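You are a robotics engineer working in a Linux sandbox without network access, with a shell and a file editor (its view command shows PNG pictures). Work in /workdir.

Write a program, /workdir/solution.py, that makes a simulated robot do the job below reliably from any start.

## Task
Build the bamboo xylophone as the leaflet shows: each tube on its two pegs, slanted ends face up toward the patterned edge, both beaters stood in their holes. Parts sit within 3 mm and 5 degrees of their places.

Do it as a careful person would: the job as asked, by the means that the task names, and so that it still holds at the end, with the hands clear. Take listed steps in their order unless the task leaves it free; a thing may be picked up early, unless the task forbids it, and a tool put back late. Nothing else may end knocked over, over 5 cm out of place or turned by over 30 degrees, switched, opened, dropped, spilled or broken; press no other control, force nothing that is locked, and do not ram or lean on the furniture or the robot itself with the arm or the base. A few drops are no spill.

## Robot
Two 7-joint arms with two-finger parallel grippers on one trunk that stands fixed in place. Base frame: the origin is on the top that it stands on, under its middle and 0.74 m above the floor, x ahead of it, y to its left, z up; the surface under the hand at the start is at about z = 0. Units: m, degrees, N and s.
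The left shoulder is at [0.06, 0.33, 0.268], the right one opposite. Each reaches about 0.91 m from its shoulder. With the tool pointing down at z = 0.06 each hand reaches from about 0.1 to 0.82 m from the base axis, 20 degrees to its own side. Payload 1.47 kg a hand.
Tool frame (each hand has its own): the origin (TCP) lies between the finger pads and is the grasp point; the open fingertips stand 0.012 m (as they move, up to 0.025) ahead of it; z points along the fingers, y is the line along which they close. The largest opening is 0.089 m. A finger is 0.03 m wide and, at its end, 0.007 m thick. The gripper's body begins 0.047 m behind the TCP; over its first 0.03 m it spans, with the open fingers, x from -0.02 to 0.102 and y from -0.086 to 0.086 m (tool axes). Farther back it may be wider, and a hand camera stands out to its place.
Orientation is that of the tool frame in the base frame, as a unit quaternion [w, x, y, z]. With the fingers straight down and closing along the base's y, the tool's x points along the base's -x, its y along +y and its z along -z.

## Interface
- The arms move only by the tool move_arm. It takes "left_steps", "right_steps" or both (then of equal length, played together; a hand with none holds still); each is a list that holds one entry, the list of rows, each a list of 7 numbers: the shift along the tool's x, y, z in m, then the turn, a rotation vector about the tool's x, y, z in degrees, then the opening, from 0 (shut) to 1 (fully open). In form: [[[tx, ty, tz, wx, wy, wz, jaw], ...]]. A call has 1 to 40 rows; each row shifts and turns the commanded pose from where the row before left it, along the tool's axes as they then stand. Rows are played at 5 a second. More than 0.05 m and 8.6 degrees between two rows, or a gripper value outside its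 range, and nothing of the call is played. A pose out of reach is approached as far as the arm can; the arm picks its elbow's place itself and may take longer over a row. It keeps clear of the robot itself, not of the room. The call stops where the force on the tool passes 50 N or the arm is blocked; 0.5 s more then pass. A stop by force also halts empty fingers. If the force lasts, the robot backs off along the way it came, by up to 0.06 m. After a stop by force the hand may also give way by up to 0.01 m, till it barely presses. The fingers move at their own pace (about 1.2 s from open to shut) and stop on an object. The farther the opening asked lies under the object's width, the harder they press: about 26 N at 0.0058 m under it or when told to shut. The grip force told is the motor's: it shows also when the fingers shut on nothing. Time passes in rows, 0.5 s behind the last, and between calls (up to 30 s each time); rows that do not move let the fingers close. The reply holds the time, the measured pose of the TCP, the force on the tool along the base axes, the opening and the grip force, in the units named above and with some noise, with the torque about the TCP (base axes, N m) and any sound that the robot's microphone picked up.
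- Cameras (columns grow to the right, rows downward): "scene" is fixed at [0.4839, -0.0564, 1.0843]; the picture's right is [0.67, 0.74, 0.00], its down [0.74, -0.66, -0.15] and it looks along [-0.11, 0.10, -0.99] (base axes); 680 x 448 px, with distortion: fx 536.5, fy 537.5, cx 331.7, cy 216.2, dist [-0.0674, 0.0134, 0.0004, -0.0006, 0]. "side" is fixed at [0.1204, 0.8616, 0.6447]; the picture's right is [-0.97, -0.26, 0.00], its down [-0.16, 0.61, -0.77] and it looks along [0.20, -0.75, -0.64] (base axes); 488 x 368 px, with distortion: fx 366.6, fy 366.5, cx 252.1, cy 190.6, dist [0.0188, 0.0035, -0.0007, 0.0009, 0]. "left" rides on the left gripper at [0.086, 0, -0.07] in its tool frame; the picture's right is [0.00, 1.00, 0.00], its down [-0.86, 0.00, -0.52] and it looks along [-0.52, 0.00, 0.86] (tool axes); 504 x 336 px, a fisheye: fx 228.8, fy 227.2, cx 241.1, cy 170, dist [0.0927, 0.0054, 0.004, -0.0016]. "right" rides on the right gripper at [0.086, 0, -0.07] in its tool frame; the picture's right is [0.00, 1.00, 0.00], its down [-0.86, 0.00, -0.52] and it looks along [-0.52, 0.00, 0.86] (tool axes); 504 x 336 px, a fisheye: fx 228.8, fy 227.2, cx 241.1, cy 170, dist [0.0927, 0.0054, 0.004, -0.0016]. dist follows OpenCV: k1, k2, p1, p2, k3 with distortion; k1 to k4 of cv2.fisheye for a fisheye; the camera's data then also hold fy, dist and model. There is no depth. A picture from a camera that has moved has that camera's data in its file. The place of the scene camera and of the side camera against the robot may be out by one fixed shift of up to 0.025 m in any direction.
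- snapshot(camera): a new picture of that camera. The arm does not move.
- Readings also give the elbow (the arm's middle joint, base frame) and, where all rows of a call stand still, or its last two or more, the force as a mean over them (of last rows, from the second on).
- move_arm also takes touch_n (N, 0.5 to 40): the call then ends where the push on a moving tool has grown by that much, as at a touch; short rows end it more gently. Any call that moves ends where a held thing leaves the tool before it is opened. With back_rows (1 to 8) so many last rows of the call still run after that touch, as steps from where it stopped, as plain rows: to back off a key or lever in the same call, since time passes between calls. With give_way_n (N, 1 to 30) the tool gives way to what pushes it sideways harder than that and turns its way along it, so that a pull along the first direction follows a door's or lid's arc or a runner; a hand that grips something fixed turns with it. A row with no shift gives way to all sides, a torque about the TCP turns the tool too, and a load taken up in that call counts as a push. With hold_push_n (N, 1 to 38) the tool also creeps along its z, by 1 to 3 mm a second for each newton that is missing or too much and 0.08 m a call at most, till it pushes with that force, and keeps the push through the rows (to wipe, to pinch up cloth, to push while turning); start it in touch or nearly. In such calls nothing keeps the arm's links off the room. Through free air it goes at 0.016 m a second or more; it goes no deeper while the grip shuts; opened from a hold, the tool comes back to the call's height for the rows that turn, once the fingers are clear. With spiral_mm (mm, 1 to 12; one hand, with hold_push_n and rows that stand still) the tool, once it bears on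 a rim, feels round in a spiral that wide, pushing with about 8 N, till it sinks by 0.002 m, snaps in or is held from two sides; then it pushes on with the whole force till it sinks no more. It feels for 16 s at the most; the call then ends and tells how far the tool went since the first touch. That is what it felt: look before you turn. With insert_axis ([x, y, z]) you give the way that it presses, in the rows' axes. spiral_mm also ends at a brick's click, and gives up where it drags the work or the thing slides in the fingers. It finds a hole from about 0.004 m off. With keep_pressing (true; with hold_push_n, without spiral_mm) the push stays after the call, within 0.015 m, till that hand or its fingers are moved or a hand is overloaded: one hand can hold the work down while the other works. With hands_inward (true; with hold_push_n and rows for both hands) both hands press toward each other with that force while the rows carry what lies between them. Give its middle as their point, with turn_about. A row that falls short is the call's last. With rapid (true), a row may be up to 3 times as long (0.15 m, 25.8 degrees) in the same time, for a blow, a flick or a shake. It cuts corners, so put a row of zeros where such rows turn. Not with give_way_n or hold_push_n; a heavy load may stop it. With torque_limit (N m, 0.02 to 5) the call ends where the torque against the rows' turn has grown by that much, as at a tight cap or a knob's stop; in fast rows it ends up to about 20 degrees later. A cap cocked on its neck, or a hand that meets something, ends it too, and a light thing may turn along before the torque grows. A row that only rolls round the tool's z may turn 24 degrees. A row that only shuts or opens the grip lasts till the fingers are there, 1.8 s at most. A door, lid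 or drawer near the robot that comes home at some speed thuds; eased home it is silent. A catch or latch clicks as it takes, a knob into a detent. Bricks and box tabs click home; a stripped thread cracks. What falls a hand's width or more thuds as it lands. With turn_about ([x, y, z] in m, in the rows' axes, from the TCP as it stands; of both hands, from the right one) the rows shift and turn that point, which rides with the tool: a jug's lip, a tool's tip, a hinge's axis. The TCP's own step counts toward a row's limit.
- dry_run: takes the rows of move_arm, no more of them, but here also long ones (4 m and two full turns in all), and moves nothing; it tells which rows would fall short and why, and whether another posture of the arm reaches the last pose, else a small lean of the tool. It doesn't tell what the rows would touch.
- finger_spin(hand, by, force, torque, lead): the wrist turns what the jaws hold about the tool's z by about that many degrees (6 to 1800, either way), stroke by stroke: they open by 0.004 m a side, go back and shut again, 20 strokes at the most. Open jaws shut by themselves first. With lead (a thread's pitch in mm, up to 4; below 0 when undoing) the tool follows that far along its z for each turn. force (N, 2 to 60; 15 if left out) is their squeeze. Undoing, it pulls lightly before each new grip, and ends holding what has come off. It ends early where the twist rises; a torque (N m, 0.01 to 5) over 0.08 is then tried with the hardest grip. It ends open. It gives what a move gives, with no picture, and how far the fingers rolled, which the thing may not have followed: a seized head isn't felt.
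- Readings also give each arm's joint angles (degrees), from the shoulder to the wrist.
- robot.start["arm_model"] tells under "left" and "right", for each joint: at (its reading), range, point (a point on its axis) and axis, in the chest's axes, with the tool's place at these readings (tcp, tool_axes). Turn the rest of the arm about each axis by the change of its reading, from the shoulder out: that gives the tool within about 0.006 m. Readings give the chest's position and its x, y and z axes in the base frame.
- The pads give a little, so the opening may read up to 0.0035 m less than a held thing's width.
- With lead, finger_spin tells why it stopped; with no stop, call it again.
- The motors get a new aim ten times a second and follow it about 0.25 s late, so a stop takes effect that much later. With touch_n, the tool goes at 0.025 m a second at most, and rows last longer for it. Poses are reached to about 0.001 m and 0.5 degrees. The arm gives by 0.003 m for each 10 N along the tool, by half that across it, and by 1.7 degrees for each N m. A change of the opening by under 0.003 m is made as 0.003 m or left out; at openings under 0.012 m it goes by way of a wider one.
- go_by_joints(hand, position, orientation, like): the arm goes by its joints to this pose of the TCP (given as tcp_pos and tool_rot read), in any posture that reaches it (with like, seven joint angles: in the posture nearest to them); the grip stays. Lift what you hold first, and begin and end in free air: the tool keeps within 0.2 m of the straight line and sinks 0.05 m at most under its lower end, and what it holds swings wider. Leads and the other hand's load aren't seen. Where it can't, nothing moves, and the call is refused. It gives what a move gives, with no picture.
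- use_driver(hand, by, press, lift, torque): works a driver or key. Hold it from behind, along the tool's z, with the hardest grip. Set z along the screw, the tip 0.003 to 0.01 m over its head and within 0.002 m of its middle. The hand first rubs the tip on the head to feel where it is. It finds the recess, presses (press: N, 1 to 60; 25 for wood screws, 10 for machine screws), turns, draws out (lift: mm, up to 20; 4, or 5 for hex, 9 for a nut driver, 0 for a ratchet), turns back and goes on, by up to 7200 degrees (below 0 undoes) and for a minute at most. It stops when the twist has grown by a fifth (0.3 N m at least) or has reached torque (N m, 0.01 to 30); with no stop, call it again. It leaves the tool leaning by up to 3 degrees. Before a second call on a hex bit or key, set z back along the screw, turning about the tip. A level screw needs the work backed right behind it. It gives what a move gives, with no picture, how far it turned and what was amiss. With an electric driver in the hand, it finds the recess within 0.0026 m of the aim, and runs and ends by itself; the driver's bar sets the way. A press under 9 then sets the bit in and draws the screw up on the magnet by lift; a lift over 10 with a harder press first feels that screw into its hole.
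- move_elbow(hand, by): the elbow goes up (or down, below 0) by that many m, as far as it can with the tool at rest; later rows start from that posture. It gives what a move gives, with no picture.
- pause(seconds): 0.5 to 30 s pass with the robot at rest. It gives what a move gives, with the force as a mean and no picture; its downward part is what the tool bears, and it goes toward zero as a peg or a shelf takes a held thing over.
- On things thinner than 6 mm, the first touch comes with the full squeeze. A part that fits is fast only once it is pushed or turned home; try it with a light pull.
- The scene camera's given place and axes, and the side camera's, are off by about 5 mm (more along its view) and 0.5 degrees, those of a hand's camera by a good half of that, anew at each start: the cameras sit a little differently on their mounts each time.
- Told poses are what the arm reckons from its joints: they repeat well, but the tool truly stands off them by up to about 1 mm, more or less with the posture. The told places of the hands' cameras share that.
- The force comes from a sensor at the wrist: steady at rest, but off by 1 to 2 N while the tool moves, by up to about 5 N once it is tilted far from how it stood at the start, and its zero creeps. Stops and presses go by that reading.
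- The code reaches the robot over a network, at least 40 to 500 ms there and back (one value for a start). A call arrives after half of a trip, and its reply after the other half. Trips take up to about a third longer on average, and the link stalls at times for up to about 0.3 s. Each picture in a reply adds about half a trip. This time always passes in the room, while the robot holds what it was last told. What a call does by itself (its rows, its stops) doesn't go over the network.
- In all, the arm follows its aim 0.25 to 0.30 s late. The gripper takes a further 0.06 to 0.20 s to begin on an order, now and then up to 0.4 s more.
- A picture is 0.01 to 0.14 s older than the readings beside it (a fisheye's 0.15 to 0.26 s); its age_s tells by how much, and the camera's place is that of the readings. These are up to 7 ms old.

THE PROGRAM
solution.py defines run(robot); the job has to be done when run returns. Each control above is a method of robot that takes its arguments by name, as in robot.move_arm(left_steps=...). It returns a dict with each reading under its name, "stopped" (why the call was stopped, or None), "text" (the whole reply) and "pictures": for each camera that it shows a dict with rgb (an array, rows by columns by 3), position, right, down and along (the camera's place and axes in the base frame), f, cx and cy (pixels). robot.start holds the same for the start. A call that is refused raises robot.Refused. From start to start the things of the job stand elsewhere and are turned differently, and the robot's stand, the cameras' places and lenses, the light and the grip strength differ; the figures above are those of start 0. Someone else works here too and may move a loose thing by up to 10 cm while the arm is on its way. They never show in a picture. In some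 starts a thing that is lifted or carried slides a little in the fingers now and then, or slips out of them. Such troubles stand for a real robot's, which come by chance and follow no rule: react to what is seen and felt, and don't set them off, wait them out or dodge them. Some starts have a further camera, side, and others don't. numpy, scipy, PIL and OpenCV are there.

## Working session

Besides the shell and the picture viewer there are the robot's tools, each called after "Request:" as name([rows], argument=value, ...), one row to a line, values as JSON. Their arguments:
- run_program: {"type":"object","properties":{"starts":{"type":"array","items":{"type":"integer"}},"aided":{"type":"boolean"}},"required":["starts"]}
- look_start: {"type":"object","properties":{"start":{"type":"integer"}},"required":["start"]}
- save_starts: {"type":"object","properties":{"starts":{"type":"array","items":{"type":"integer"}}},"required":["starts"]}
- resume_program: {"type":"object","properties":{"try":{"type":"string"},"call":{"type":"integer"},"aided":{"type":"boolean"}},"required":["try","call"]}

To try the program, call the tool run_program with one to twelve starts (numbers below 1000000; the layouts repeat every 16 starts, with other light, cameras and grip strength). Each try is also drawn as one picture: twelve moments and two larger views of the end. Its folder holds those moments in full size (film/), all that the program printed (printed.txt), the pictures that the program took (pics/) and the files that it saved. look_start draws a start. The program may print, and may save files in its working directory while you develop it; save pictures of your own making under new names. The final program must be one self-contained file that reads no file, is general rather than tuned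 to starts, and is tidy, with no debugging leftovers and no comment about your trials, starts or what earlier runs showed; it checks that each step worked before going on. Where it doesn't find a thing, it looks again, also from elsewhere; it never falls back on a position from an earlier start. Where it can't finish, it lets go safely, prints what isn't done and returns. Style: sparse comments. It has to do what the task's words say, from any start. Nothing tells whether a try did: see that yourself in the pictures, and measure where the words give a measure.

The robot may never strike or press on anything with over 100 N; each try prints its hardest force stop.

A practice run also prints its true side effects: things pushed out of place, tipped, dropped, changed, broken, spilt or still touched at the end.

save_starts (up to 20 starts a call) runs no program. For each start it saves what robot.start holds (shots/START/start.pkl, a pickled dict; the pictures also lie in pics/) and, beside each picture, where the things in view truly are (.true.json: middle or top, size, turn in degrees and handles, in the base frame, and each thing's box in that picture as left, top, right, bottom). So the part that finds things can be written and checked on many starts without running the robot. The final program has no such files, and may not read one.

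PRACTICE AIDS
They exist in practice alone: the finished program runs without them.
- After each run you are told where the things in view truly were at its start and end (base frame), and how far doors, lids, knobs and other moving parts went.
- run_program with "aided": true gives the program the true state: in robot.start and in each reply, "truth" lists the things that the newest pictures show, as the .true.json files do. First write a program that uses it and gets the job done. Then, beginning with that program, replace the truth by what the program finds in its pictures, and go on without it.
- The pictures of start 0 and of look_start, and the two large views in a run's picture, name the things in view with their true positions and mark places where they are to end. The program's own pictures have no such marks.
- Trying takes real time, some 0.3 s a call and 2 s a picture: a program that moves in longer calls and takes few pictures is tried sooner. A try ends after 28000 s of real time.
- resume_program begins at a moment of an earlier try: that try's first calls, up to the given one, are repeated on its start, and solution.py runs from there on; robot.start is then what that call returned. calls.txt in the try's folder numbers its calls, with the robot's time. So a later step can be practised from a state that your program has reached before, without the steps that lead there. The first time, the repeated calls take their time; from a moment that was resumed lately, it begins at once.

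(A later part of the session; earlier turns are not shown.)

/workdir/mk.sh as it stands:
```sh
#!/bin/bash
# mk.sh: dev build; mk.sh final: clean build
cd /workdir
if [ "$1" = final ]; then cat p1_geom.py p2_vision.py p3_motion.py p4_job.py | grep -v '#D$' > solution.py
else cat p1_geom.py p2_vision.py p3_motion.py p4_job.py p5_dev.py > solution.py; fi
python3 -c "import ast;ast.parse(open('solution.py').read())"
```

```bash
cd /workdir && sed -n 325,470p p4_job.py
```

```text
                return True
        return False

    def check_part(self, part, views, twisted=False):
        """Corrects the pose of a part that is at rest; tells whether it still shows there."""
        (pivot, spreads, steps), seated = part.play_at_rest(), part.base is self.board
        starts = [part.pose] + [nudged(part.pose, pivot, step) for step in steps]
        if twisted:
            starts = part.pose @ twists(part.shape, (0, 30, -30, 180))
        pose, found = track(part.showing(), starts, views, spreads, self.rods(part), pivot)
        moved = norm(centres(part.shape, pose - part.pose))
        print('   check', part.name, show(inv(part.pose @ pivot) @ pose @ pivot), found, centres(part.shape, pose - part.pose) * 1000)  #D
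        if found[part.telling] < 0.45 or moved > (0.005 if seated and part not in self.beaters else 0.025):
            return False
        if not seated:
            part.correct(pose)
        elif part in self.beaters and moved > 0.0045:
            print(f'the {part.name} leans')
            part.put(pose)
        return True

    def find_tube(self, tube, views):
        for score, pose in search_level(tube.shape, views, TUBE_RADIUS, 0.004)[:1]:
            fits = [fit(tube.shape, pose @ turn(Z * yaw), views, (4, 4, 0.5, 10, 0.3, 3)) for yaw in (0, 180)]
            pose, found = max(fits, key=lambda item: item[1][2])
            print('   found', tube.name, round(score, 2), show(pose), found)  #D
            if score > 0.6 and found[0] > 0.45:
                tube.put(pose)

    def locate(self, part, views):
        """Finds a part wherever and however it lies, which may be in its seat."""
        part.put(None)
        shape, others = part.shape, self.rods()
        for score, pose in search_fallen(shape, views, others, part.last_seen, 0.15):
            print('   candidate', part.name, round(score, 2), show(pose))  #D
            middle = apply(pose, shape.centre)
            if score < 0.3:
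                break
            arm = min(self.arms, key=lambda arm: abs(norm((middle - arm.shoulder)[:2]) - 0.38))
            close = sum(self.look_closely(arm, middle), []) or views
            for score, pose in search_fallen(shape, close, others, middle, 0.02, 20000)[:1]:
                pose, found = track(shape, pose @ twists(shape, range(0, 360, 30)), close, (3, 3, 3, 8, 8, 8), others)
                print('   located', part.name, round(score, 2), show(pose), 'tilt %.0f' % tilt(pose), found)  #D
                if found[part.telling] > 0.65 and part in self.beaters and self.stands_in_hole(part, pose, close):
                    return
                if score > 0.4 and found[part.telling] > 0.65 and found[:2].min() > 0.25:
                    part.put(pose)
                    for seat in self.free_seats(part):
                        seen, meant = (apply(p, np.vstack([shape.centre, shape.feet])) for p in (pose, self.board.pose @ seat))
                        if norm(seen - meant, axis=1).max() < 0.006:
                            part.put(seat, self.board)
                    return

    def stands_in_hole(self, beater, pose, views):
        """A stick hardly shows on bamboo or under its head, so a head over a hole is taken to stand in it."""
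        for base, holes in ((self.board, BEATER_HOLES), (self.stand, STAND_BEATERS)):
            for place in shift(np.c_[holes, [0, 0]]):
                if norm(centres(beater.shape, pose - base.pose @ place)) < 0.018:
                    beater.put(place, base)
                    if self.check_part(beater, views):
                        return True
        beater.put(None)
        return False

    def calibrate(self, arm, views):
        """Learns from the board how the camera sits on its mount."""
        visits = self.look_closely(arm, self.board.last_seen - 0.008 * Z)
        mount, pose, found = calibrate(self.board.shape, self.board.pose, arm.mount, [[v] for v in views] + list(zip(*visits)))
        print('   mount', arm.name, show(inv(arm.mount) @ mount), show(pose), found)  #D
        if found < 0.6 or not all(visits):
            raise Setback(f'the {arm.name} camera could not be calibrated')
        arm.mount = mount
        self.board.put(flat(pose))
        for view in sum(visits, views):
            view.remount(mount)
        return sum(visits, [])

    def get_to_know(self):
        views = self.survey()
        every = sum(views.values(), [])
        leaflet = Part('leaflet', leaflet_shape())
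        self.fixed = np.vstack([KEEP_OUT] + [leaflet.balls(pose) for pose in find_leaflets(leaflet.shape, every)])
        for part, (x, y) in zip(self.trestles + self.beaters, STAND_TRESTLES + STAND_BEATERS):
            part.place, part.base = shift([x, y, 0]), self.stand
        for base in (self.stand, self.board):
            if not self.find_base(base, every, least=0.2):
                raise Setback(f'the {base.name} was not found')
        for arm in self.arms[::-1]:
            every += self.calibrate(arm, views[arm])
        if not self.find_base(self.stand, every):
            raise Setback('the stand was not found')
        self.calibrated = True
        for tube in self.tubes:
            self.find_tube(tube, every)
        for tube in self.tubes:
            if tube.pose is None:
                self.locate(tube, every)

    def take_stock(self, doubtful=None):
        """Finds again whatever is not where it is thought to be."""
        views = sum(self.survey().values(), [])
        if not self.find_base(self.board, views):
            raise Setback('the board was not found')
        self.find_base(self.stand, views)
        covered = self.trestles if any(tube.base is self.board for tube in self.tubes) else []
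        lost = [p for p in self.parts if p not in covered and (p is doubtful or p.pose is None or not self.check_part(p, views))]
        for part in lost:
            part.put(None)
        for part in lost:
            self.locate(part, views)

    # ---- planning

    def free_seats(self, part):
        twins = [p.pose for p in self.parts if p is not part and p.seats is part.seats and p.pose is not None]
        return [seat for seat in part.seats if all(gap(self.board.pose @ seat, twin)[0] > 0.02 for twin in twins)]

    def free_spots(self, part):
        """Roomy places on the table from which a part can be taken straight to its seat."""
        room, seat, options = self.room(part), self.board.pose @ self.free_seats(part)[0], []
        lying, above = part.laid_flat(), downward(0.05 * Z, 0)
        arms = [arm for arm in self.arms if len(arm.postures(seat @ above))] or self.arms
        for x, y, yaw in grid(np.arange(0.14, 0.5, 0.03), np.arange(-0.6, 0.61, 0.03), np.arange(0, 360, 45)):
            spot = shift([x, y, 0]) @ turn(Z * yaw)
            reach = {arm: norm((spot[:3, 3] - arm.shoulder)[:2]) for arm in self.arms}
            if any(0.24 < reach[arm] < 0.62 for arm in arms) and min(reach.values()) > 0.17:
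                space = min(room.gaps(part.balls(spot @ lying)).min(), room.clearance(spot @ above, 0.03), 0.04)
                if space > 0.014 and gap(spot, part.stance())[0] > 0.03:
                    options.append((gap(spot, part.pose)[0] + gap(spot, seat)[0] / 2 - 12 * space, spot))
        spots = []
        for _, spot in sorted(options, key=lambda option: option[0]):
            if len(spots) < 24 and all(np.greater(gap(spot, other), (0.05, 80)).any() for other in spots):
                spots.append(spot)
        return [spot @ lying for spot in spots]

    def picks(self, part, grasps):
        """The grasps that an arm can reach, each with its cost, the arm and the joint angles, the best first."""
        room, picks = self.room(part), []
        for grasp in grasps:
            tool = part.stance() @ grasp.pose
            space = [room.clearance(backed_off(tool, distance), grasp.opening) for distance in (0.003, 0.05)]
            for arm in self.arms if min(space) > 0.001 else []:
                failures = sum(p is part and a is arm and np.allclose(g.pose, grasp.pose) for p, a, g in self.failed)
                for joints in arm.postures(tool)[:1]:
                    cramped = max(0.02 - space[1], 0) * 150
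                    picks.append((grasp.awkward + cramped + arm.strain(joints) + 0.3 * arm.parked + 2 * failures, arm, grasp, joints))
```

```bash
cd /workdir && cat p1_geom.py
```

```text
"""Builds the bamboo xylophone: two trestles, eight tubes and two beaters, guided by the hand cameras."""
from copy import copy
from itertools import islice, product

import cv2
import numpy as np
from numpy.linalg import inv, norm
from scipy.spatial import cKDTree
from scipy.spatial.transform import Rotation

# Lengths are in m and angles in degrees; a pose is a 4 x 4 matrix.
X, Y, Z = np.eye(3)
TABLE = np.array([[-0.05, -0.9], [0.75, 0.9]])
RANDOM = np.random.default_rng(0)


def unit(v):
    return v / np.maximum(norm(v, axis=-1, keepdims=True), 1e-12)


def dot(a, b):
    return (a * b).sum(-1)


def shift(vector):
    pose = np.zeros(np.shape(vector)[:-1] + (4, 4)) + np.eye(4)
    pose[..., :3, 3] = vector
    return pose


def turn(vector):
    pose = np.zeros(np.shape(vector)[:-1] + (4, 4)) + np.eye(4)
    pose[..., :3, :3] = Rotation.from_rotvec(vector, degrees=True).as_matrix()
    return pose


def frame(origin, x, z):
    z = unit(z)
    y = unit(np.cross(z, x))
    pose = shift(origin)
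    pose[:3, :3] = np.c_[np.cross(y, z), y, z]
    return pose


def apply(pose, points):
    return np.asarray(points) @ pose[:3, :3].T + pose[:3, 3]


def rotvec(pose):
    return Rotation.from_matrix(pose[:3, :3]).as_rotvec(degrees=True)


def heading(pose):
    """The turn about the vertical, read from the x axis or, if that stands upright, from the y axis."""
    if abs(pose[2, 0]) < 0.9:
        return np.degrees(np.arctan2(pose[1, 0], pose[0, 0]))
    return np.degrees(np.arctan2(-pose[0, 1], pose[1, 1]))


def tilt(pose):
    return np.degrees(np.arccos(np.clip(pose[2, 2], -1, 1)))


def wrap(angle):
    return (angle + 180) % 360 - 180


def gap(a, b):
    return norm(a[:3, 3] - b[:3, 3]), norm(rotvec(inv(a) @ b))


def grid(*axes):
    return np.stack(np.meshgrid(*axes, indexing='ij'), -1).reshape(-1, len(axes)).astype(float)


def between(a, b, step):
    count = max(int(np.ceil(norm(np.subtract(b, a)) / step)), 1)
    return np.array(a) + (np.arange(count)[:, None] + 0.5) / count * np.subtract(b, a)


def downward(position, yaw, pitch=0):
    """A tool pose with the fingers down and the camera on the side that yaw points away from."""
    return shift(position) @ turn(Z * yaw) @ turn(Y * (180 - pitch))


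# ---------------------------------------------------------------- the parts

# Against the table's grey: log brightness, log red / green, log green / blue, and their spreads.
COLOURS = {
    'pink': (0.24, 0.34, -0.21, 0.35, 0.13, 0.11), 'purple': (-0.30, 0.34, -0.69, 0.4, 0.14, 0.17),
    'blue': (-0.34, -0.42, -0.58, 0.4, 0.16, 0.16), 'teal': (-0.32, -0.76, -0.08, 0.4, 0.22, 0.12),
    'green': (-0.39, -0.57, 0.43, 0.4, 0.18, 0.16), 'yellow': (0.09, 0.09, 0.80, 0.35, 0.11, 0.17),
    'orange': (-0.21, 0.48, 0.56, 0.35, 0.11, 0.14), 'red': (-0.50, 0.97, 0.03, 0.4, 0.2, 0.12),
    'bamboo': (0.05, 0.10, 0.27, 0.28, 0.08, 0.09), 'rail': (-0.65, 0.24, 0.21, 0.3, 0.1, 0.1),
    'board': (-0.62, 0.28, -0.01, 0.28, 0.16, 0.07), 'dark': (-1.25, 0.04, 0.05, 0.35, 0.1, 0.12),
    'grey': (-0.05, 0.0, 0.0, 0.35, 0.06, 0.06), 'hole': (-1.7, 0.1, 0.15, 0.55, 0.5, 0.5)}
NAMES = list(COLOURS)
PALETTE = np.array(list(COLOURS.values()))

TUBE_RADIUS, BORE = 0.009, 0.0065
SLANT, SLANT_START = 1.2, -0.0065
BOARD_TOP = 0.018
LEG_HOLES = [[(-0.06955, side * 0.03135), (0.06955, side * 0.04778)] for side in (1, -1)]
BEATER_HOLES = [(-0.127, 0.025), (-0.127, -0.025)]
STAND_TRESTLES, STAND_BEATERS = ([(x, 0.024), (x, -0.024)] for x in (0.0135, -0.1115))
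PEG_X = (np.arange(8) - 3.5) * 0.0282
PEG_TIP = 0.0775 + 0.008 * np.arange(8)
CUSHION = 0.0569 + 0.008 * np.arange(8)
RAIL = 0.0768
TRESTLE_FOOT = 0.006
BEATER_FOOT, BEATER_HEAD = 0.004, 0.1131
LEAFLET_TOP = np.array([0, 0.054, 0.263])


class Shape:
    """A part's model: outlines to fit, coloured spots to search for, and balls to keep clear of."""

    def __init__(self, centre, colour=None, spine=X):
        self.centre, self.colour, self.spine = centre, colour, unit(spine)
        self.rods, self.marks, self.spots, self.balls = np.zeros((0, 8)), np.zeros((0, 17)), np.zeros((0, 5)), np.zeros((0, 4))

    def add(self, table, *columns):
        count = len(columns[0])
        columns = [np.broadcast_to(c, (count, 3) if np.ndim(c) else (count, 1)) for c in columns]
        setattr(self, table, np.vstack([getattr(self, table), np.hstack(columns)]))

    def spot(self, points, colour, weight):
        self.add('spots', np.reshape(points, (-1, 3)), NAMES.index(colour), weight / (np.size(points) / 3))

    def mark(self, points, along, out, colour, face, other=0 * Z, group=0):
        """An edge with the colour inside it. It shows where just one of its two faces does."""
        self.add('marks', points, along, out, face, other, NAMES.index(colour), group)

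    def rod(self, a, b, radius, colour):
        self.add('rods', [a], b, radius, NAMES.index(colour))
        self.add('balls', between(a, b, max(radius, 0.006)), radius)

    def rim(self, centre, axis, radius, colour, kind, count=16, group=0):
        angle = (np.arange(count)[:, None] + 0.5) * 2 * np.pi / count
        side = unit(np.cross(axis, Y))
        radial = np.cos(angle) * side + np.sin(angle) * np.cross(axis, side)
        out, face, other = {'hole': (radial, axis, 0 * Z), 'paint': (axis, radial, 0 * Z),
                            'end': (axis + radial, axis, radial)}[kind]
        self.mark(centre + radius * radial, np.cross(axis, radial), out, colour, face, other, group)

    def slab(self, half_x, half_y, colour):
        for out, along, far, half in ((X, Y, half_x, half_y), (Y, X, half_y, half_x)):
            for side in (1, -1):
                middle = side * far * out + BOARD_TOP * Z
                edge = between(middle - (half - 0.005) * along, middle + (half - 0.005) * along, 0.008)
                self.mark(edge, along, side * out, colour, Z, side * out)
                self.spot(edge[::3] - side * 0.007 * out, colour, 0.15)
                self.spot(edge[::3] + side * 0.022 * out, colour, -0.2)
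        self.spot(grid(np.linspace(-0.7, 0.7, 5) * half_x, [-half_y / 2, 0, half_y / 2], [BOARD_TOP]), colour, 0.4)
        self.add('balls', grid(*[np.linspace(0.008 - h, h - 0.008, int(h / 0.007)) for h in (half_x, half_y)], [0.009]), 0.009)


def board_shape():
    shape = Shape(BOARD_TOP * Z, 'board')
    shape.slab(0.14, 0.075, 'board')
    for hole, radius in zip(LEG_HOLES[0] + LEG_HOLES[1] + BEATER_HOLES, [0.0046] * 4 + [0.0037] * 2):
        shape.rim(np.r_[hole, BOARD_TOP], Z, radius, 'hole', 'hole', group=1)
    return shape


def stand_shape():
    shape = Shape(BOARD_TOP * Z, 'bamboo')
    shape.slab(0.125, 0.0425, 'bamboo')
    return shape


def trestle_shape():
    """x runs from the low end to the high one; z = 0 is the table when the trestle is seated."""
    slope = X + Z * 8 / 28.2
    shape = Shape(RAIL * Z, 'rail', slope)
    ends = RAIL * Z - 0.1078 * slope, RAIL * Z + 0.1078 * slope
    shape.rod(*ends, 0.0058, 'rail')
    for end, side in zip(ends, (-1, 1)):
        shape.rim(end, unit(side * slope), 0.0058, 'rail', 'end', 12)
    for x in (-0.07, 0.07):
        shape.rod((x, 0, BOARD_TOP + 0.004), RAIL * Z + x * slope - 0.008 * Z, 0.0063, 'rail')
        shape.add('balls', [(x, 0, TRESTLE_FOOT + 0.004), (x, 0, BOARD_TOP)], 0.004)
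        shape.spot(between((x, 0, 0.025), RAIL * Z + x * slope, 0.02), 'rail', 0.05)
    for x, top, tip in zip(PEG_X, CUSHION, PEG_TIP):
        shape.rod((x, 0, top + 0.002), (x, 0, tip - 0.003), 0.002, 'bamboo')
        shape.rim(np.array([x, 0, top]), Z, 0.0053, 'dark', 'end', 16, group=1)
        shape.rim(np.array([x, 0, tip - 0.0008]), Z, 0.0008, 'bamboo', 'end', 12, group=2)
        shape.spot([x, 0, top - 0.002], 'dark', 0.03)
        shape.spot([x, 0, tip - 0.008], 'bamboo', 0.02)
    middle = between(*ends, 0.01)
    shape.spot(middle, 'rail', 0.7)
    shape.spot(np.vstack([middle[::2] + 0.014 * Y, middle[::2] - 0.014 * Y]), 'rail', -0.5)
    shape.spot([ends[0] - 0.012 * slope, ends[1] + 0.012 * slope], 'rail', -0.1)
    shape.feet = grid([-0.07, 0.07], [0], [TRESTLE_FOOT])
    return shape


def head_shape():
    shape = Shape(BEATER_HEAD * Z, 'red', Z)
    shape.rod((BEATER_HEAD - 0.005) * Z, (BEATER_HEAD + 0.005) * Z, 0.0079, 'red')
    for side in (1, -1):
        shape.rim((BEATER_HEAD + side * 0.0058) * Z, side * Z, 0.0079, 'red', 'end', 24, group=1)
    return shape


def beater_shape():
    shape = head_shape()
    shape.rod((BEATER_FOOT + 0.003) * Z, (BEATER_HEAD - 0.006) * Z, 0.003, 'bamboo')
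    shape.rim((BEATER_FOOT + 0.0018) * Z, -Z, 0.0027, 'bamboo', 'end', 12, group=2)
    shape.spot(grid([-0.003, 0.003], [-0.003, 0.003], [BEATER_HEAD]), 'red', 0.6)
    shape.spot(grid([-0.015, 0.015], [-0.015, 0.015], [BEATER_HEAD]), 'red', -1)
    stick = between(0.022 * Z, 0.1 * Z, 0.008)
    shape.spot(stick, 'bamboo', 0.6)
    shape.spot(stick[::2, None] + grid([-0.006, 0.006], [-0.006, 0.006], [0]), 'bamboo', -0.5)
    shape.feet = np.array([BEATER_FOOT * Z])
    return shape


def tube_shape(index):
    """x points to the slanted end and z to the side that its cut faces."""
    colour, r, band = NAMES[index], TUBE_RADIUS, 0.013
    shape = Shape(0 * Z, colour)
    half = 0.055 + 0.006 * index
    holes = np.array([X, -X]) * (0.0281 + 0.00328 * index)
    shape.rod(-half * X, -band * X, r, 'bamboo')
    shape.rod(-band * X, band * X, r, colour)
    shape.rod(band * X, (half - 0.016) * X, r, 'bamboo')
    shape.add('balls', [(half - 0.008) * X], r)
    for side in (1, -1):
        shape.rim(side * band * X, side * X, r, colour, 'paint', 24)
    shape.rim(-half * X, -X, r, 'bamboo', 'end', 24, group=2)

    angle = (np.arange(16) + 0.5) * np.pi / 8
    c, s = np.cos(angle), np.sin(angle)
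    for hole, side in product(holes, (1, -1)):
        z = side * np.sqrt(r ** 2 - (0.0026 * s) ** 2)
        shape.mark(hole + np.c_[0.0026 * c, 0.0026 * s, z], np.c_[-s, c, 0 * c], np.c_[c, s, 0 * c], 'hole', side * Z, group=1)

    angle = (np.arange(32) + 0.5) * np.pi / 16
    radial = np.c_[0 * angle, np.cos(angle), np.sin(angle)]
    cut = np.where(radial[:, 2:] * r > SLANT_START, unit(X + SLANT * Z), X)
    edge = r * radial + X * (half - SLANT * np.maximum(r * radial[:, 2:] - SLANT_START, 0))
    shape.mark(edge, np.cross(cut, radial), cut + radial, 'bamboo', cut, radial, group=2)
    cut, radial = cut[radial[:, 2] > 0.2], radial[radial[:, 2] > 0.2]
    edge = BORE * radial + X * (half - SLANT * (BORE * radial[:, 2:] - SLANT_START))
    shape.mark(edge, np.cross(cut, radial), radial - SLANT * X * radial[:, 2:], 'hole', cut, group=2)

    body = np.vstack([between(side * 0.018 * X, side * (half - 0.012) * X, 0.012) for side in (1, -1)])
    shape.spot(grid([-0.009, 0, 0.009], [-0.005, 0.005], [0.003]), colour, 0.5)
    shape.spot(np.vstack([body + 0.005 * Y, body - 0.005 * Y]), 'bamboo', 0.5)
    shape.spot(grid([-0.019, 0.019], [0], [0.003]), colour, -0.3)
    shape.spot(grid([0], [-0.014, 0.014], [0]), colour, -0.3)
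    shape.spot(np.vstack([body + 0.014 * Y, body - 0.014 * Y]), 'bamboo', -0.3)
    shape.feet = holes - r * Z
    return shape


def leaflet_shape():
    """A sheet that leans on two struts. It is only an obstacle."""
    shape = Shape(0 * Z)
    foot, top, half = -0.0965 * Y, LEAFLET_TOP, 0.21 * X
    for a, b in ((foot - half, foot + half), (top - half, top + half), (foot - half, top - half), (foot + half, top + half)):
        shape.mark(np.linspace(a, b, 16)[1:-1], unit(b - a), 0 * Z, 'grey', 0 * Z)
    for u, v in grid(np.linspace(-1, 1, 22), np.linspace(0, 1, 16)):
        shape.add('balls', [u * half + foot + v * (top - foot)], 0.017)
    for side, y, z in grid([-1, 1], np.arange(-0.08, 0.08, 0.02), np.arange(0, 0.19, 0.02)):
        if z <= min(1.75 * (y + 0.0965), 2.5 * (0.075 - y)):
            shape.add('balls', [(side * 0.125, y, z)], 0.017)
    return shape


def combined(base, members):
    """One shape to search for, made of a base and the parts on it (pairs of shape and pose on the base)."""
    shape = Shape(base.centre, base.colour)
    shape.spots = np.vstack([base.spots] + [np.c_[apply(pose, s.spots[:, :3]), s.spots[:, 3:]] * (1, 1, 1, 1, 0.3) for s, pose in members])
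    shape.spots[:, 4] /= 1 + 0.3 * len(members)
    return shape
```

```bash
cd /workdir && cat p2_vision.py
```

```text
# ---------------------------------------------------------------- seeing

def segment_gap(a, b, c, d):
    """Least distances between the segments a-b and c-d."""
    u, v, w = b - a, d - c, a - c
    uu, vv, uv, uw, vw = dot(u, u), dot(v, v), dot(u, v), dot(u, w), dot(v, w)
    s = np.clip((uv * vw - vv * uw) / np.maximum(uu * vv - uv ** 2, 1e-14), 0, 1)
    t = np.clip((uv * s + vw) / vv, 0, 1)
    s = np.clip((uv * t - uw) / uu, 0, 1)
    return norm(w + s[..., None] * u - t[..., None] * v, axis=-1)


def fingertip(opening):
    """How far the fingertips stand ahead of the TCP."""
    return np.interp(opening, [0, 0.018, 0.03, 0.05, 0.07, 0.089], [0.0244, 0.0253, 0.0248, 0.0227, 0.0185, 0.012])


def finger_boxes(opening):
    """Fingers and their links in the tool frame, as rows of low and high corner."""
    inner, tip = opening / 2, fingertip(opening)
    boxes = np.array([[[-0.015, inner, tip - 0.009], [0.015, inner + 0.007, tip]],
                      [[-0.015, inner, tip - 0.041], [0.015, inner + 0.0135, tip - 0.009]],
                      [[-0.013, inner, tip - 0.055], [0.013, inner + 0.022, tip - 0.041]],
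                      [[-0.013, 0.006, tip - 0.063], [0.013, inner + 0.036, tip - 0.055]],
                      [[-0.013, 0.006, -0.08], [0.013, min(inner + 0.052, 0.088), tip - 0.063]]])
    return np.vstack([boxes, np.sort(boxes * (1, -1, 1), axis=1)])


def tones(rgb):
    level = np.log((np.maximum(rgb, 0) + 0.08) / 1.08)
    return np.stack([level.mean(-1), level[..., 0] - level[..., 1], level[..., 1] - level[..., 2]], -1)


def misfit(tone, colour):
    return (((tone - PALETTE[colour, :3]) / PALETTE[colour, 3:]) ** 2).sum(-1)


class View:
    """One picture of a hand camera, white balanced on the table."""

    def __init__(self, picture, tool, opening, mount):
        self.lens = {key: np.array(picture[key], float) for key in ('f', 'fy', 'cx', 'cy', 'dist')}
        self.tool, self.opening = tool, opening
        self.remount(mount)
        self.rgb = cv2.GaussianBlur(np.asarray(picture['rgb'], np.float32), (0, 0), 0.6)
        self.rgb /= self.white()
        self.odds = None

    def remount(self, mount):
        self.camera = self.tool @ mount
        self.eye = self.camera[:3, 3]

    def white(self):
        points = grid(np.arange(0.05, 0.5, 0.01), np.arange(-0.6, 0.6, 0.01), [0])
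        seen = self.read(self.rgb, points[self.open_to(points)])
        if len(seen) < 50:
            seen = self.rgb[:200:4, ::4].reshape(-1, 3)
        tone = tones(seen / np.percentile(seen, 75))
        seen = seen[(norm(tone[:, 1:], axis=1) < 0.22) & (tone[:, 0] > -0.7)]
        for width in (0.2, 0.1):
            if len(seen) < 20:
                return np.median(self.rgb, (0, 1))
            white = np.median(seen, 0)
            seen = seen[norm(tones(seen / white) * (0.4, 1, 1), axis=1) < width]
        return white

    def project(self, points):
        x, y, z = np.moveaxis((points - self.eye) @ self.camera[:3, :3], -1, 0)
        r = np.hypot(x, y)
        angle = np.arctan2(r, z)
        scale = angle * np.polyval(np.r_[self.lens['dist'][::-1], 1], np.minimum(angle, 1.4) ** 2) / np.maximum(r, 1e-9)
        return self.lens['f'] * scale * x + self.lens['cx'], self.lens['fy'] * scale * y + self.lens['cy']

    def read(self, image, points):
        u, v = self.project(points)
        u, v = np.clip(u, 0, image.shape[1] - 1.001), np.clip(v, 0, image.shape[0] - 1.001)
        i, j = v.astype(int), u.astype(int)
        a, b = (v - i)[..., None], (u - j)[..., None]
        return (image[i, j] * (1 - b) + image[i, j + 1] * b) * (1 - a) + (image[i + 1, j] * (1 - b) + image[i + 1, j + 1] * b) * a

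    def open_to(self, points):
        """Which points lie in the picture and are not behind the fingers."""
        u, v = self.project(points)
        if not hasattr(self, 'mask'):
            self.mask = np.zeros(self.rgb.shape[:2], np.uint8)
            self.mask[4:-16, 4:-4] = 1
            rows, columns = np.indices(self.mask.shape)
            self.mask[np.hypot(columns - self.lens['cx'], rows - self.lens['cy']) > 1.15 * self.lens['f']] = 0
            for box in finger_boxes(self.opening):
                corners = grid(*box.T)
                edges = np.vstack([corners + t * (corners[k] - corners) for k in range(8) for t in (0, 0.25, 0.5)])
                hull = cv2.convexHull(np.int32(np.c_[self.project(apply(self.tool, edges))].round()))
                cv2.fillConvexPoly(self.mask, hull, 0)
                cv2.polylines(self.mask, [hull], True, 0, 5)
        height, width = self.mask.shape
        return self.mask[np.clip(v, 0, height - 1).astype(int), np.clip(u, 0, width - 1).astype(int)] > 0

    def colours(self):
        """For each pixel, how likely each colour is."""
        if self.odds is None:
            tone = tones(self.rgb)
            odds = np.stack([np.exp(-0.5 * misfit(tone, k)) for k in range(NAMES.index('hole'))], -1)
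            self.odds = np.float32(odds / (odds.sum(-1, keepdims=True) + 0.004))
        return self.odds

    def ignoring(self, rods):
        """A copy in which these rods have no colour."""
        view, kept = copy(self), np.ones(self.rgb.shape[:2], np.uint8)
        for rod in rods:
            for point in between(rod[:3], rod[3:6], 0.004):
                radius = (rod[6] + 0.002) * self.lens['f'] / norm(point - self.eye) + 1.5
                cv2.circle(kept, [int(round(value)) for value in self.project(point)], int(radius), 0, -1)
        view.odds = self.colours() * kept[..., None]
        return view

    def outline(self, shape, pose, others):
        """Points on the edges that a part shows, with the direction across each, its colour and its group."""
        eye = apply(inv(pose), self.eye)
        point, along, out, face, other = np.split(shape.marks[:, :15], 5, axis=1)
        sight = unit(eye - point)
        shown = (dot(face, sight) > np.where(other.any(1), 0, 0.3)) != (dot(other, sight) > 0)
        rows = [np.c_[point, along, out, shape.marks[:, 15:]][shown]]
        for rod in shape.rods:
            axis, radius = unit(rod[3:6] - rod[:3]), rod[6]
            middle = between(rod[:3], rod[3:6], 0.004)
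            across = eye - rod[:3] - dot(eye - rod[:3], axis) * axis
            if norm(across) > 0.2 * norm(eye - middle.mean(0)):
                lean = radius / norm(across)
                for side in (1, -1):
                    out = side * np.cross(axis, unit(across)) * np.sqrt(max(1 - lean ** 2, 0)) + lean * unit(across)
                    rows.append(np.c_[middle + radius * out, np.tile(np.r_[axis, out, rod[7], 0], (len(middle), 1))])
        rows = np.vstack(rows)
        point, along, out = apply(pose, rows[:, :3]), rows[:, 3:6] @ pose[:3, :3].T, rows[:, 6:9] @ pose[:3, :3].T
        sight = unit(self.eye - point)
        across = np.cross(along, sight)
        shown = self.open_to(point) & (norm(across, axis=1) > 0.3 * norm(along, axis=1))
        for rods, skip, margin in ((placed_rods(shape, pose), 0.012, -0.0015), (others, 0, 0.001)):
            near = (point + skip * sight)[shown, None]
            shown[shown] = (segment_gap(near, self.eye, rods[:, :3], rods[:, 3:6]) > rods[:, 6] + margin).all(1)
        across = unit(across) * np.sign(dot(across, out))[:, None]
        return point[shown], across[shown], rows[shown, 9].astype(int), rows[shown, 10].astype(int)

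    def edges(self, point, across, colour, reach):
        """How many pixels outward the edge of that colour lies from each point (NaN if there is none)."""
        pixel = norm(point - self.eye, axis=1) / self.lens['f']
        steps = np.arange(-reach - 2, reach + 2.1, 0.5)
        rgb = self.read(self.rgb, point[:, None] + steps[:, None] * (pixel[:, None] * across)[:, None])
        mix = rgb @ np.array([[0.1, 1, 0], [0.2, -1, 1], [0.05, 0, -1]])
        slope = norm(mix[:, 6:-2] - mix[:, 2:-6], axis=-1)
        wrong = np.sqrt(misfit(tones(rgb), colour[:, None]))
        inside, outside = np.minimum(wrong[:, :-8], wrong[:, 1:-7]), np.maximum(wrong[:, 8:], wrong[:, 7:-1])
        worth = np.sqrt(slope) * np.clip(outside - inside, 0, 1.5) / (1 + (inside / 2.5) ** 4) / (1 + (steps[4:-4] / reach) ** 2)
        peak = (slope[:, 1:-1] >= slope[:, :-2]) & (slope[:, 1:-1] > slope[:, 2:]) & (slope[:, 1:-1] > 0.025)
        rows, best = np.arange(len(point)), np.argmax(worth[:, 1:-1] * peak, 1) + 1
        a, b, c = slope[rows, best - 1], slope[rows, best], slope[rows, best + 1]
        offset = steps[best + 4] + 0.25 * (a - c) / np.minimum(a - 2 * b + c, -1e-9)
        return np.where(peak[rows, best - 1] & (worth[rows, best] > 0.04), offset, np.nan), pixel


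NO_RODS = np.zeros((0, 8))


def placed_rods(shape, pose):
    return np.c_[apply(pose, shape.rods[:, :3]), apply(pose, shape.rods[:, 3:6]), shape.rods[:, 6:]]


def solve(slopes, offsets, spreads, start, noise):
    """Robust least squares for a step; each unknown already lies `start` from where it is expected."""
    step = np.zeros(len(spreads))
    for width in (4, 2, 1, 0.6, 0.6):
        weight = 1 / (1 + ((offsets - slopes @ step) / width) ** 2) ** 2 / noise ** 2
        step = np.linalg.solve(slopes.T @ (slopes * weight[:, None]) + np.diag(1 / spreads ** 2),
                               slopes.T @ (weight * offsets) - start / spreads ** 2)
    return step, offsets - slopes @ step


def measure(view, shape, pose, others, reach, pivot):
    """Edge offsets, how they change as the part moves about a pivot and with each colour's bias, and their groups."""
    point, across, colour, group = view.outline(shape, pose, others)
    offset, pixel = view.edges(point, across, colour, reach)
    local, across = apply(inv(pivot), point), across @ pivot[:3, :3]
    slopes = np.c_[across, np.radians(np.cross(local, across))] / pixel[:, None]
    return offset, slopes, np.eye(len(NAMES))[colour], group


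def nudged(pose, pivot, step):
    return pose @ pivot @ shift(step[:3]) @ turn(step[3:6]) @ inv(pivot)


def fit(shape, pose, views, spreads, others=NO_RODS, members=(), pivot=None, reaches=(9, 5, 3, 2, 2)):
    """The pose at which a part's edges meet those in the pictures, and the share found of each group of edges.

    The spreads (mm and degrees) say how far off the given pose may be, in the axes of the pivot, a frame on the part.
    Members are shapes with their poses on the part.
    """
    pivot = shift(shape.centre) if pivot is None else pivot
    spreads = np.r_[np.array(spreads[:3]) / 1000, spreads[3:], [0.2] * len(NAMES)]
    moved, pieces = np.zeros(len(spreads)), [(shape, np.eye(4)), *members]
    for reach in reaches:
        rods = [placed_rods(piece, pose @ place) for piece, place in pieces]
        data = [measure(view, piece, pose @ place, np.vstack([others] + rods[:k] + rods[k + 1:]), reach, pose @ pivot)
                for view in views for k, (piece, place) in enumerate(pieces)]
        offset, slopes, biases, group = map(np.concatenate, zip(*data))
        found = ~np.isnan(offset)
        step, rest = solve(np.c_[slopes, biases][found], offset[found], spreads, moved, max(0.5, 0.05 * found.sum() ** 0.5))
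        moved[:6] += step[:6]
        pose = nudged(pose, pivot, step)
    found[found] = abs(rest) < 0.9
    return pose, np.array([found[group == g].sum() / ((group == g).sum() + 3) for g in range(3)])


def track(shape, starts, views, spreads, others=NO_RODS, pivot=None):
    """Fits a part from each start until it stays put. The first start wins unless another fits clearly better."""
    fits = []
    for pose in starts:
        for _ in range(5):
            last, (pose, found) = pose, fit(shape, pose, views, spreads, others, pivot=pivot)
            if abs(apply(pose - last, shape.balls[:, :3])).max() < 0.001:
                break
        fits.append((found[0] * (1 + found[2]) + found[1] + 0.15 * (not fits), pose, found))
    return max(fits, key=lambda item: item[0])[1:]


def centres(shape, poses):
    return poses[..., :3, :3] @ shape.centre + poses[..., :3, 3]


def twists(shape, rolls):
    """Turns of a part about its long axis, as it lies and end for end."""
    flips = np.eye(4), turn(Y * 180)
    return [shift(shape.centre) @ flip @ turn(shape.spine * roll) @ shift(-shape.centre) for flip in flips for roll in rolls]


def odds_at(points, colours, views):
    """How likely it is that each row of points has these colours; near views count most."""
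    total, count = np.zeros(points.shape[:2]), np.full(points.shape[:2], 1e-3)
    for view in views:
        near = view.open_to(points[:, ::5]).any(1)
        u, v = view.project(points[near])
        odds = view.colours()
        i, j = np.clip(v + 0.5, 0, odds.shape[0] - 1).astype(int), np.clip(u + 0.5, 0, odds.shape[1] - 1).astype(int)
        sure = view.mask[i, j] / dot(points[near] - view.eye, points[near] - view.eye) ** 2
        total[near] += sure * odds[i, j, colours]
        count[near] += sure
    return total / count


def likeness(shape, poses, views):
    """How well the colours in the pictures agree with the part at each of these poses."""
    scores = [[]]
    for batch in np.array_split(poses, len(poses) // 4000 + 1):
        points = shape.spots[:, :3] @ batch[:, :3, :3].transpose(0, 2, 1) + batch[:, None, :3, 3]
        scores.append(odds_at(points, shape.spots[:, 3].astype(int), views) @ shape.spots[:, 4])
    return np.concatenate(scores)


def coloured_points(colour, views, heights, step):
    points = grid(*[np.arange(low, high, step) for low, high in TABLE.T], heights)
    return points[odds_at(points[:, None], NAMES.index(colour), views)[:, 0] > 0.25]


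def best_places(shape, views, poses, spreads):
    """The three likeliest places near these poses, best first, with their scores."""
    scores, found = likeness(shape, poses, views), []
    while len(found) < 6 and scores.max(initial=0) > 0.1:
        pose = poses[np.argmax(scores)]
        scores[norm(centres(shape, poses) - centres(shape, pose), axis=1) < 0.025] = 0
        for size in (1, 1, 0.5, 0.5, 0.25, 0.25):
            steps, middle = RANDOM.normal(size=(250, 6)) * spreads * size, centres(shape, pose)
            trials = np.r_[[pose], shift(middle + steps[:, :3]) @ turn(steps[:, 3:]) @ shift(-middle) @ pose]
            if spreads[2]:
                trials = np.r_[trials, pose @ twists(shape, range(0, 360, 10))]
            score = likeness(shape, trials, views)
            pose = trials[np.argmax(score)]
        found.append((score.max(), pose))
    return sorted(found, key=lambda item: -item[0])[:3]


def search_level(shape, views, height, step):
    """Searches for a part that lies level with its centre at a known height."""
    seeds = coloured_points(shape.colour, views, [height], step)
    poses = shift(seeds)[:, None] @ turn(grid([0], [0], range(0, 360, 10))) @ shift(-shape.centre)
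    return best_places(shape, views, poses.reshape(-1, 4, 4), np.array([step, step, 0, 0, 0, 6]))


def search_fallen(shape, views, others, near, radius, count=60000):
    """Searches for a part in any attitude, most closely around a point. The others are the rods of the known parts."""
    views = [view.ignoring(others[others[:, 7] == NAMES.index(shape.colour)]) for view in views]
    seeds = coloured_points(shape.colour, views, np.arange(0.007, 0.15, 0.006), 0.006)
    if not len(seeds):
        return []
    weight = 1 / (1 + (norm((seeds - near)[:, :2], axis=1) / radius) ** 4)
    seeds = RANDOM.choice(seeds, count, p=weight / weight.sum())
    yaw, roll = RANDOM.uniform(-180, 180, (2, count, 1))
    pitch = RANDOM.normal(size=(count, 1)) * RANDOM.choice([3, 15, 60], (count, 1))
    level = inv(frame(shape.centre, shape.spine, np.cross(shape.spine, Y)))
    poses = shift(seeds) @ turn(Z * yaw) @ turn(Y * pitch) @ turn(X * roll) @ level
    return best_places(shape, views, poses, np.array([0.004] * 3 + [4] * 3))


def calibrate(shape, pose, mount, groups):
    """How a hand camera truly sits on its mount, from views of one flat thing that lies on the table.

    The views of a group differ only in the wrist's roll, so they share the arm's own small error.
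    """
    spreads = np.r_[0.01, 0.01, 0.0002, 0.03, 0.03, 5, [0.003] * 3, [0.4] * 3, [0.2] * len(NAMES),
                    np.tile([0.0006] * 3 + [0.1] * 3, len(groups))]
    moved, pivot = np.zeros(len(spreads)), shift(shape.centre)
    for reach in (9, 6, 4, 2, 2, 2):
        offsets, rows = [], []
        for k, group in enumerate(groups):
            seen = nudged(pose, pivot, moved[-6 * len(groups):][6 * k:])
            for view in group:
                view.remount(mount)
                offset, slopes, biases, _ = measure(view, shape, seen, NO_RODS, reach, seen @ pivot)
                relative = inv(view.camera) @ seen @ pivot
                push, twist = slopes[:, :3] @ relative[:3, :3].T, slopes[:, 3:] @ relative[:3, :3].T
                offsets.append(offset)
                rows.append(np.c_[slopes, -push, -twist - np.radians(np.cross(relative[:3, 3], push)), biases,
                                  np.kron(np.eye(len(groups))[k], slopes)])
        offset, rows = np.concatenate(offsets), np.vstack(rows)
        found = ~np.isnan(offset)
        step, rest = solve(rows[found], offset[found], spreads, moved, 0.2)
        step[12:12 + len(NAMES)] = 0
        moved += step
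        pose, mount = nudged(pose, pivot, step), mount @ shift(step[6:9]) @ turn(step[9:12])
    print('   groups', (moved[-6 * len(groups):].reshape(-1, 6) * ([1000] * 3 + [1] * 3))[-2:].ravel(), np.median(abs(rest)))  #D
    return mount, pose, (abs(rest) < 0.6).sum() / max(len(offset), 1)


def contrast(shape, poses, views):
    """How sharply the brightness changes across all four edges of a sheet at each of these poses."""
    rotations = poses[:, :3, :3].transpose(0, 2, 1)
    points, along = shape.marks[:, :3] @ rotations + poses[:, None, :3, 3], shape.marks[:, 3:6] @ rotations
    normal = unit(np.cross(along[:, :1], along[:, -1:]))
    total, count = np.zeros(points.shape[:2]), np.full(points.shape[:2], 0.2)
    for view in views:
        level = np.log(view.rgb.mean(-1, keepdims=True) + 0.1)
        seen = view.open_to(points) & (abs(dot(normal, unit(points - view.eye))) > 0.1)
        point, sight = points[seen], points[seen] - view.eye
        step = 2 * norm(sight, axis=1, keepdims=True) / view.lens['f']
        across = step * unit(np.cross(along[seen], sight))
        ahead = np.cross(across, unit(sight))
        change = [abs(view.read(level, point + d) - view.read(level, point - d))[:, 0] for d in (across, ahead)]
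        total[seen] += np.clip((change[0] - 2 * change[1]) / 0.1, 0, 1)
        count[seen] += 1
    return ((total / count).reshape(len(poses), 4, -1).mean(2) + 0.02).prod(1) ** 0.25


def find_leaflets(shape, views):
    """Each long straight line is tried as a leaflet's top edge."""
    poses, cell = [], 0.002
    for view in views:
        span = np.arange(-0.4, 0.4, cell)
        points = grid(span + view.eye[0], span + view.eye[1], [LEAFLET_TOP[2]])
        flat = np.clip(150 * view.read(view.rgb, points).mean(-1), 0, 255).reshape(len(span), -1)
        lines = cv2.createLineSegmentDetector().detect(np.uint8(flat.T))[0]
        for ends in [] if lines is None else lines.reshape(-1, 2, 2) * cell + span[0] + view.eye[:2]:
            ends = np.c_[ends, [LEAFLET_TOP[2]] * 2]
            length = norm(ends[1] - ends[0])
            if 0.07 < length < 0.44 and view.open_to(ends.mean(0)):
                slides = np.arange(length / 2 - 0.22, 0.22 - length / 2, 0.008)
                for side in (1, -1):
                    pose = frame(ends.mean(0), side * (ends[1] - ends[0]), Z)
                    poses += [pose @ shift(slide * X - LEAFLET_TOP) for slide in slides]
    poses, found = np.reshape(poses, (-1, 4, 4)), []
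    scores = contrast(shape, poses, views)
    for _ in range(12):
        if scores.max(initial=0) < 0.15:
            break
        pose = poses[np.argmax(scores)]
        scores[norm((poses - pose)[:, :2].reshape(-1, 8), axis=1) < 0.06] = 0
        for size in (2, 1, 1, 0.5):
            trials = np.array([pose @ shift(size * np.array([0.003 * x, 0.002 * y, 0])) @ turn(Z * size * 0.6 * yaw)
                               for x, y, yaw in product((0, 1, -1), repeat=3)])
            score = contrast(shape, trials, views)
            pose = trials[np.argmax(score)]
        found.append((score.max(), pose))
    leaflets = []
    for score, pose in sorted(found, key=lambda item: -item[0]):
        print('   leaflet', round(score, 2), show(pose))  #D
        if score > 0.6 and all(norm(pose[:3, 3] - other[:3, 3]) > 0.42 for other in leaflets):
            leaflets.append(pose)
    return leaflets
```

```bash
cd /workdir && mkdir -p bak/c8 && cp p[1-5]_*.py bak/c8/ && ./mk.sh
```

```text
(no output)
```

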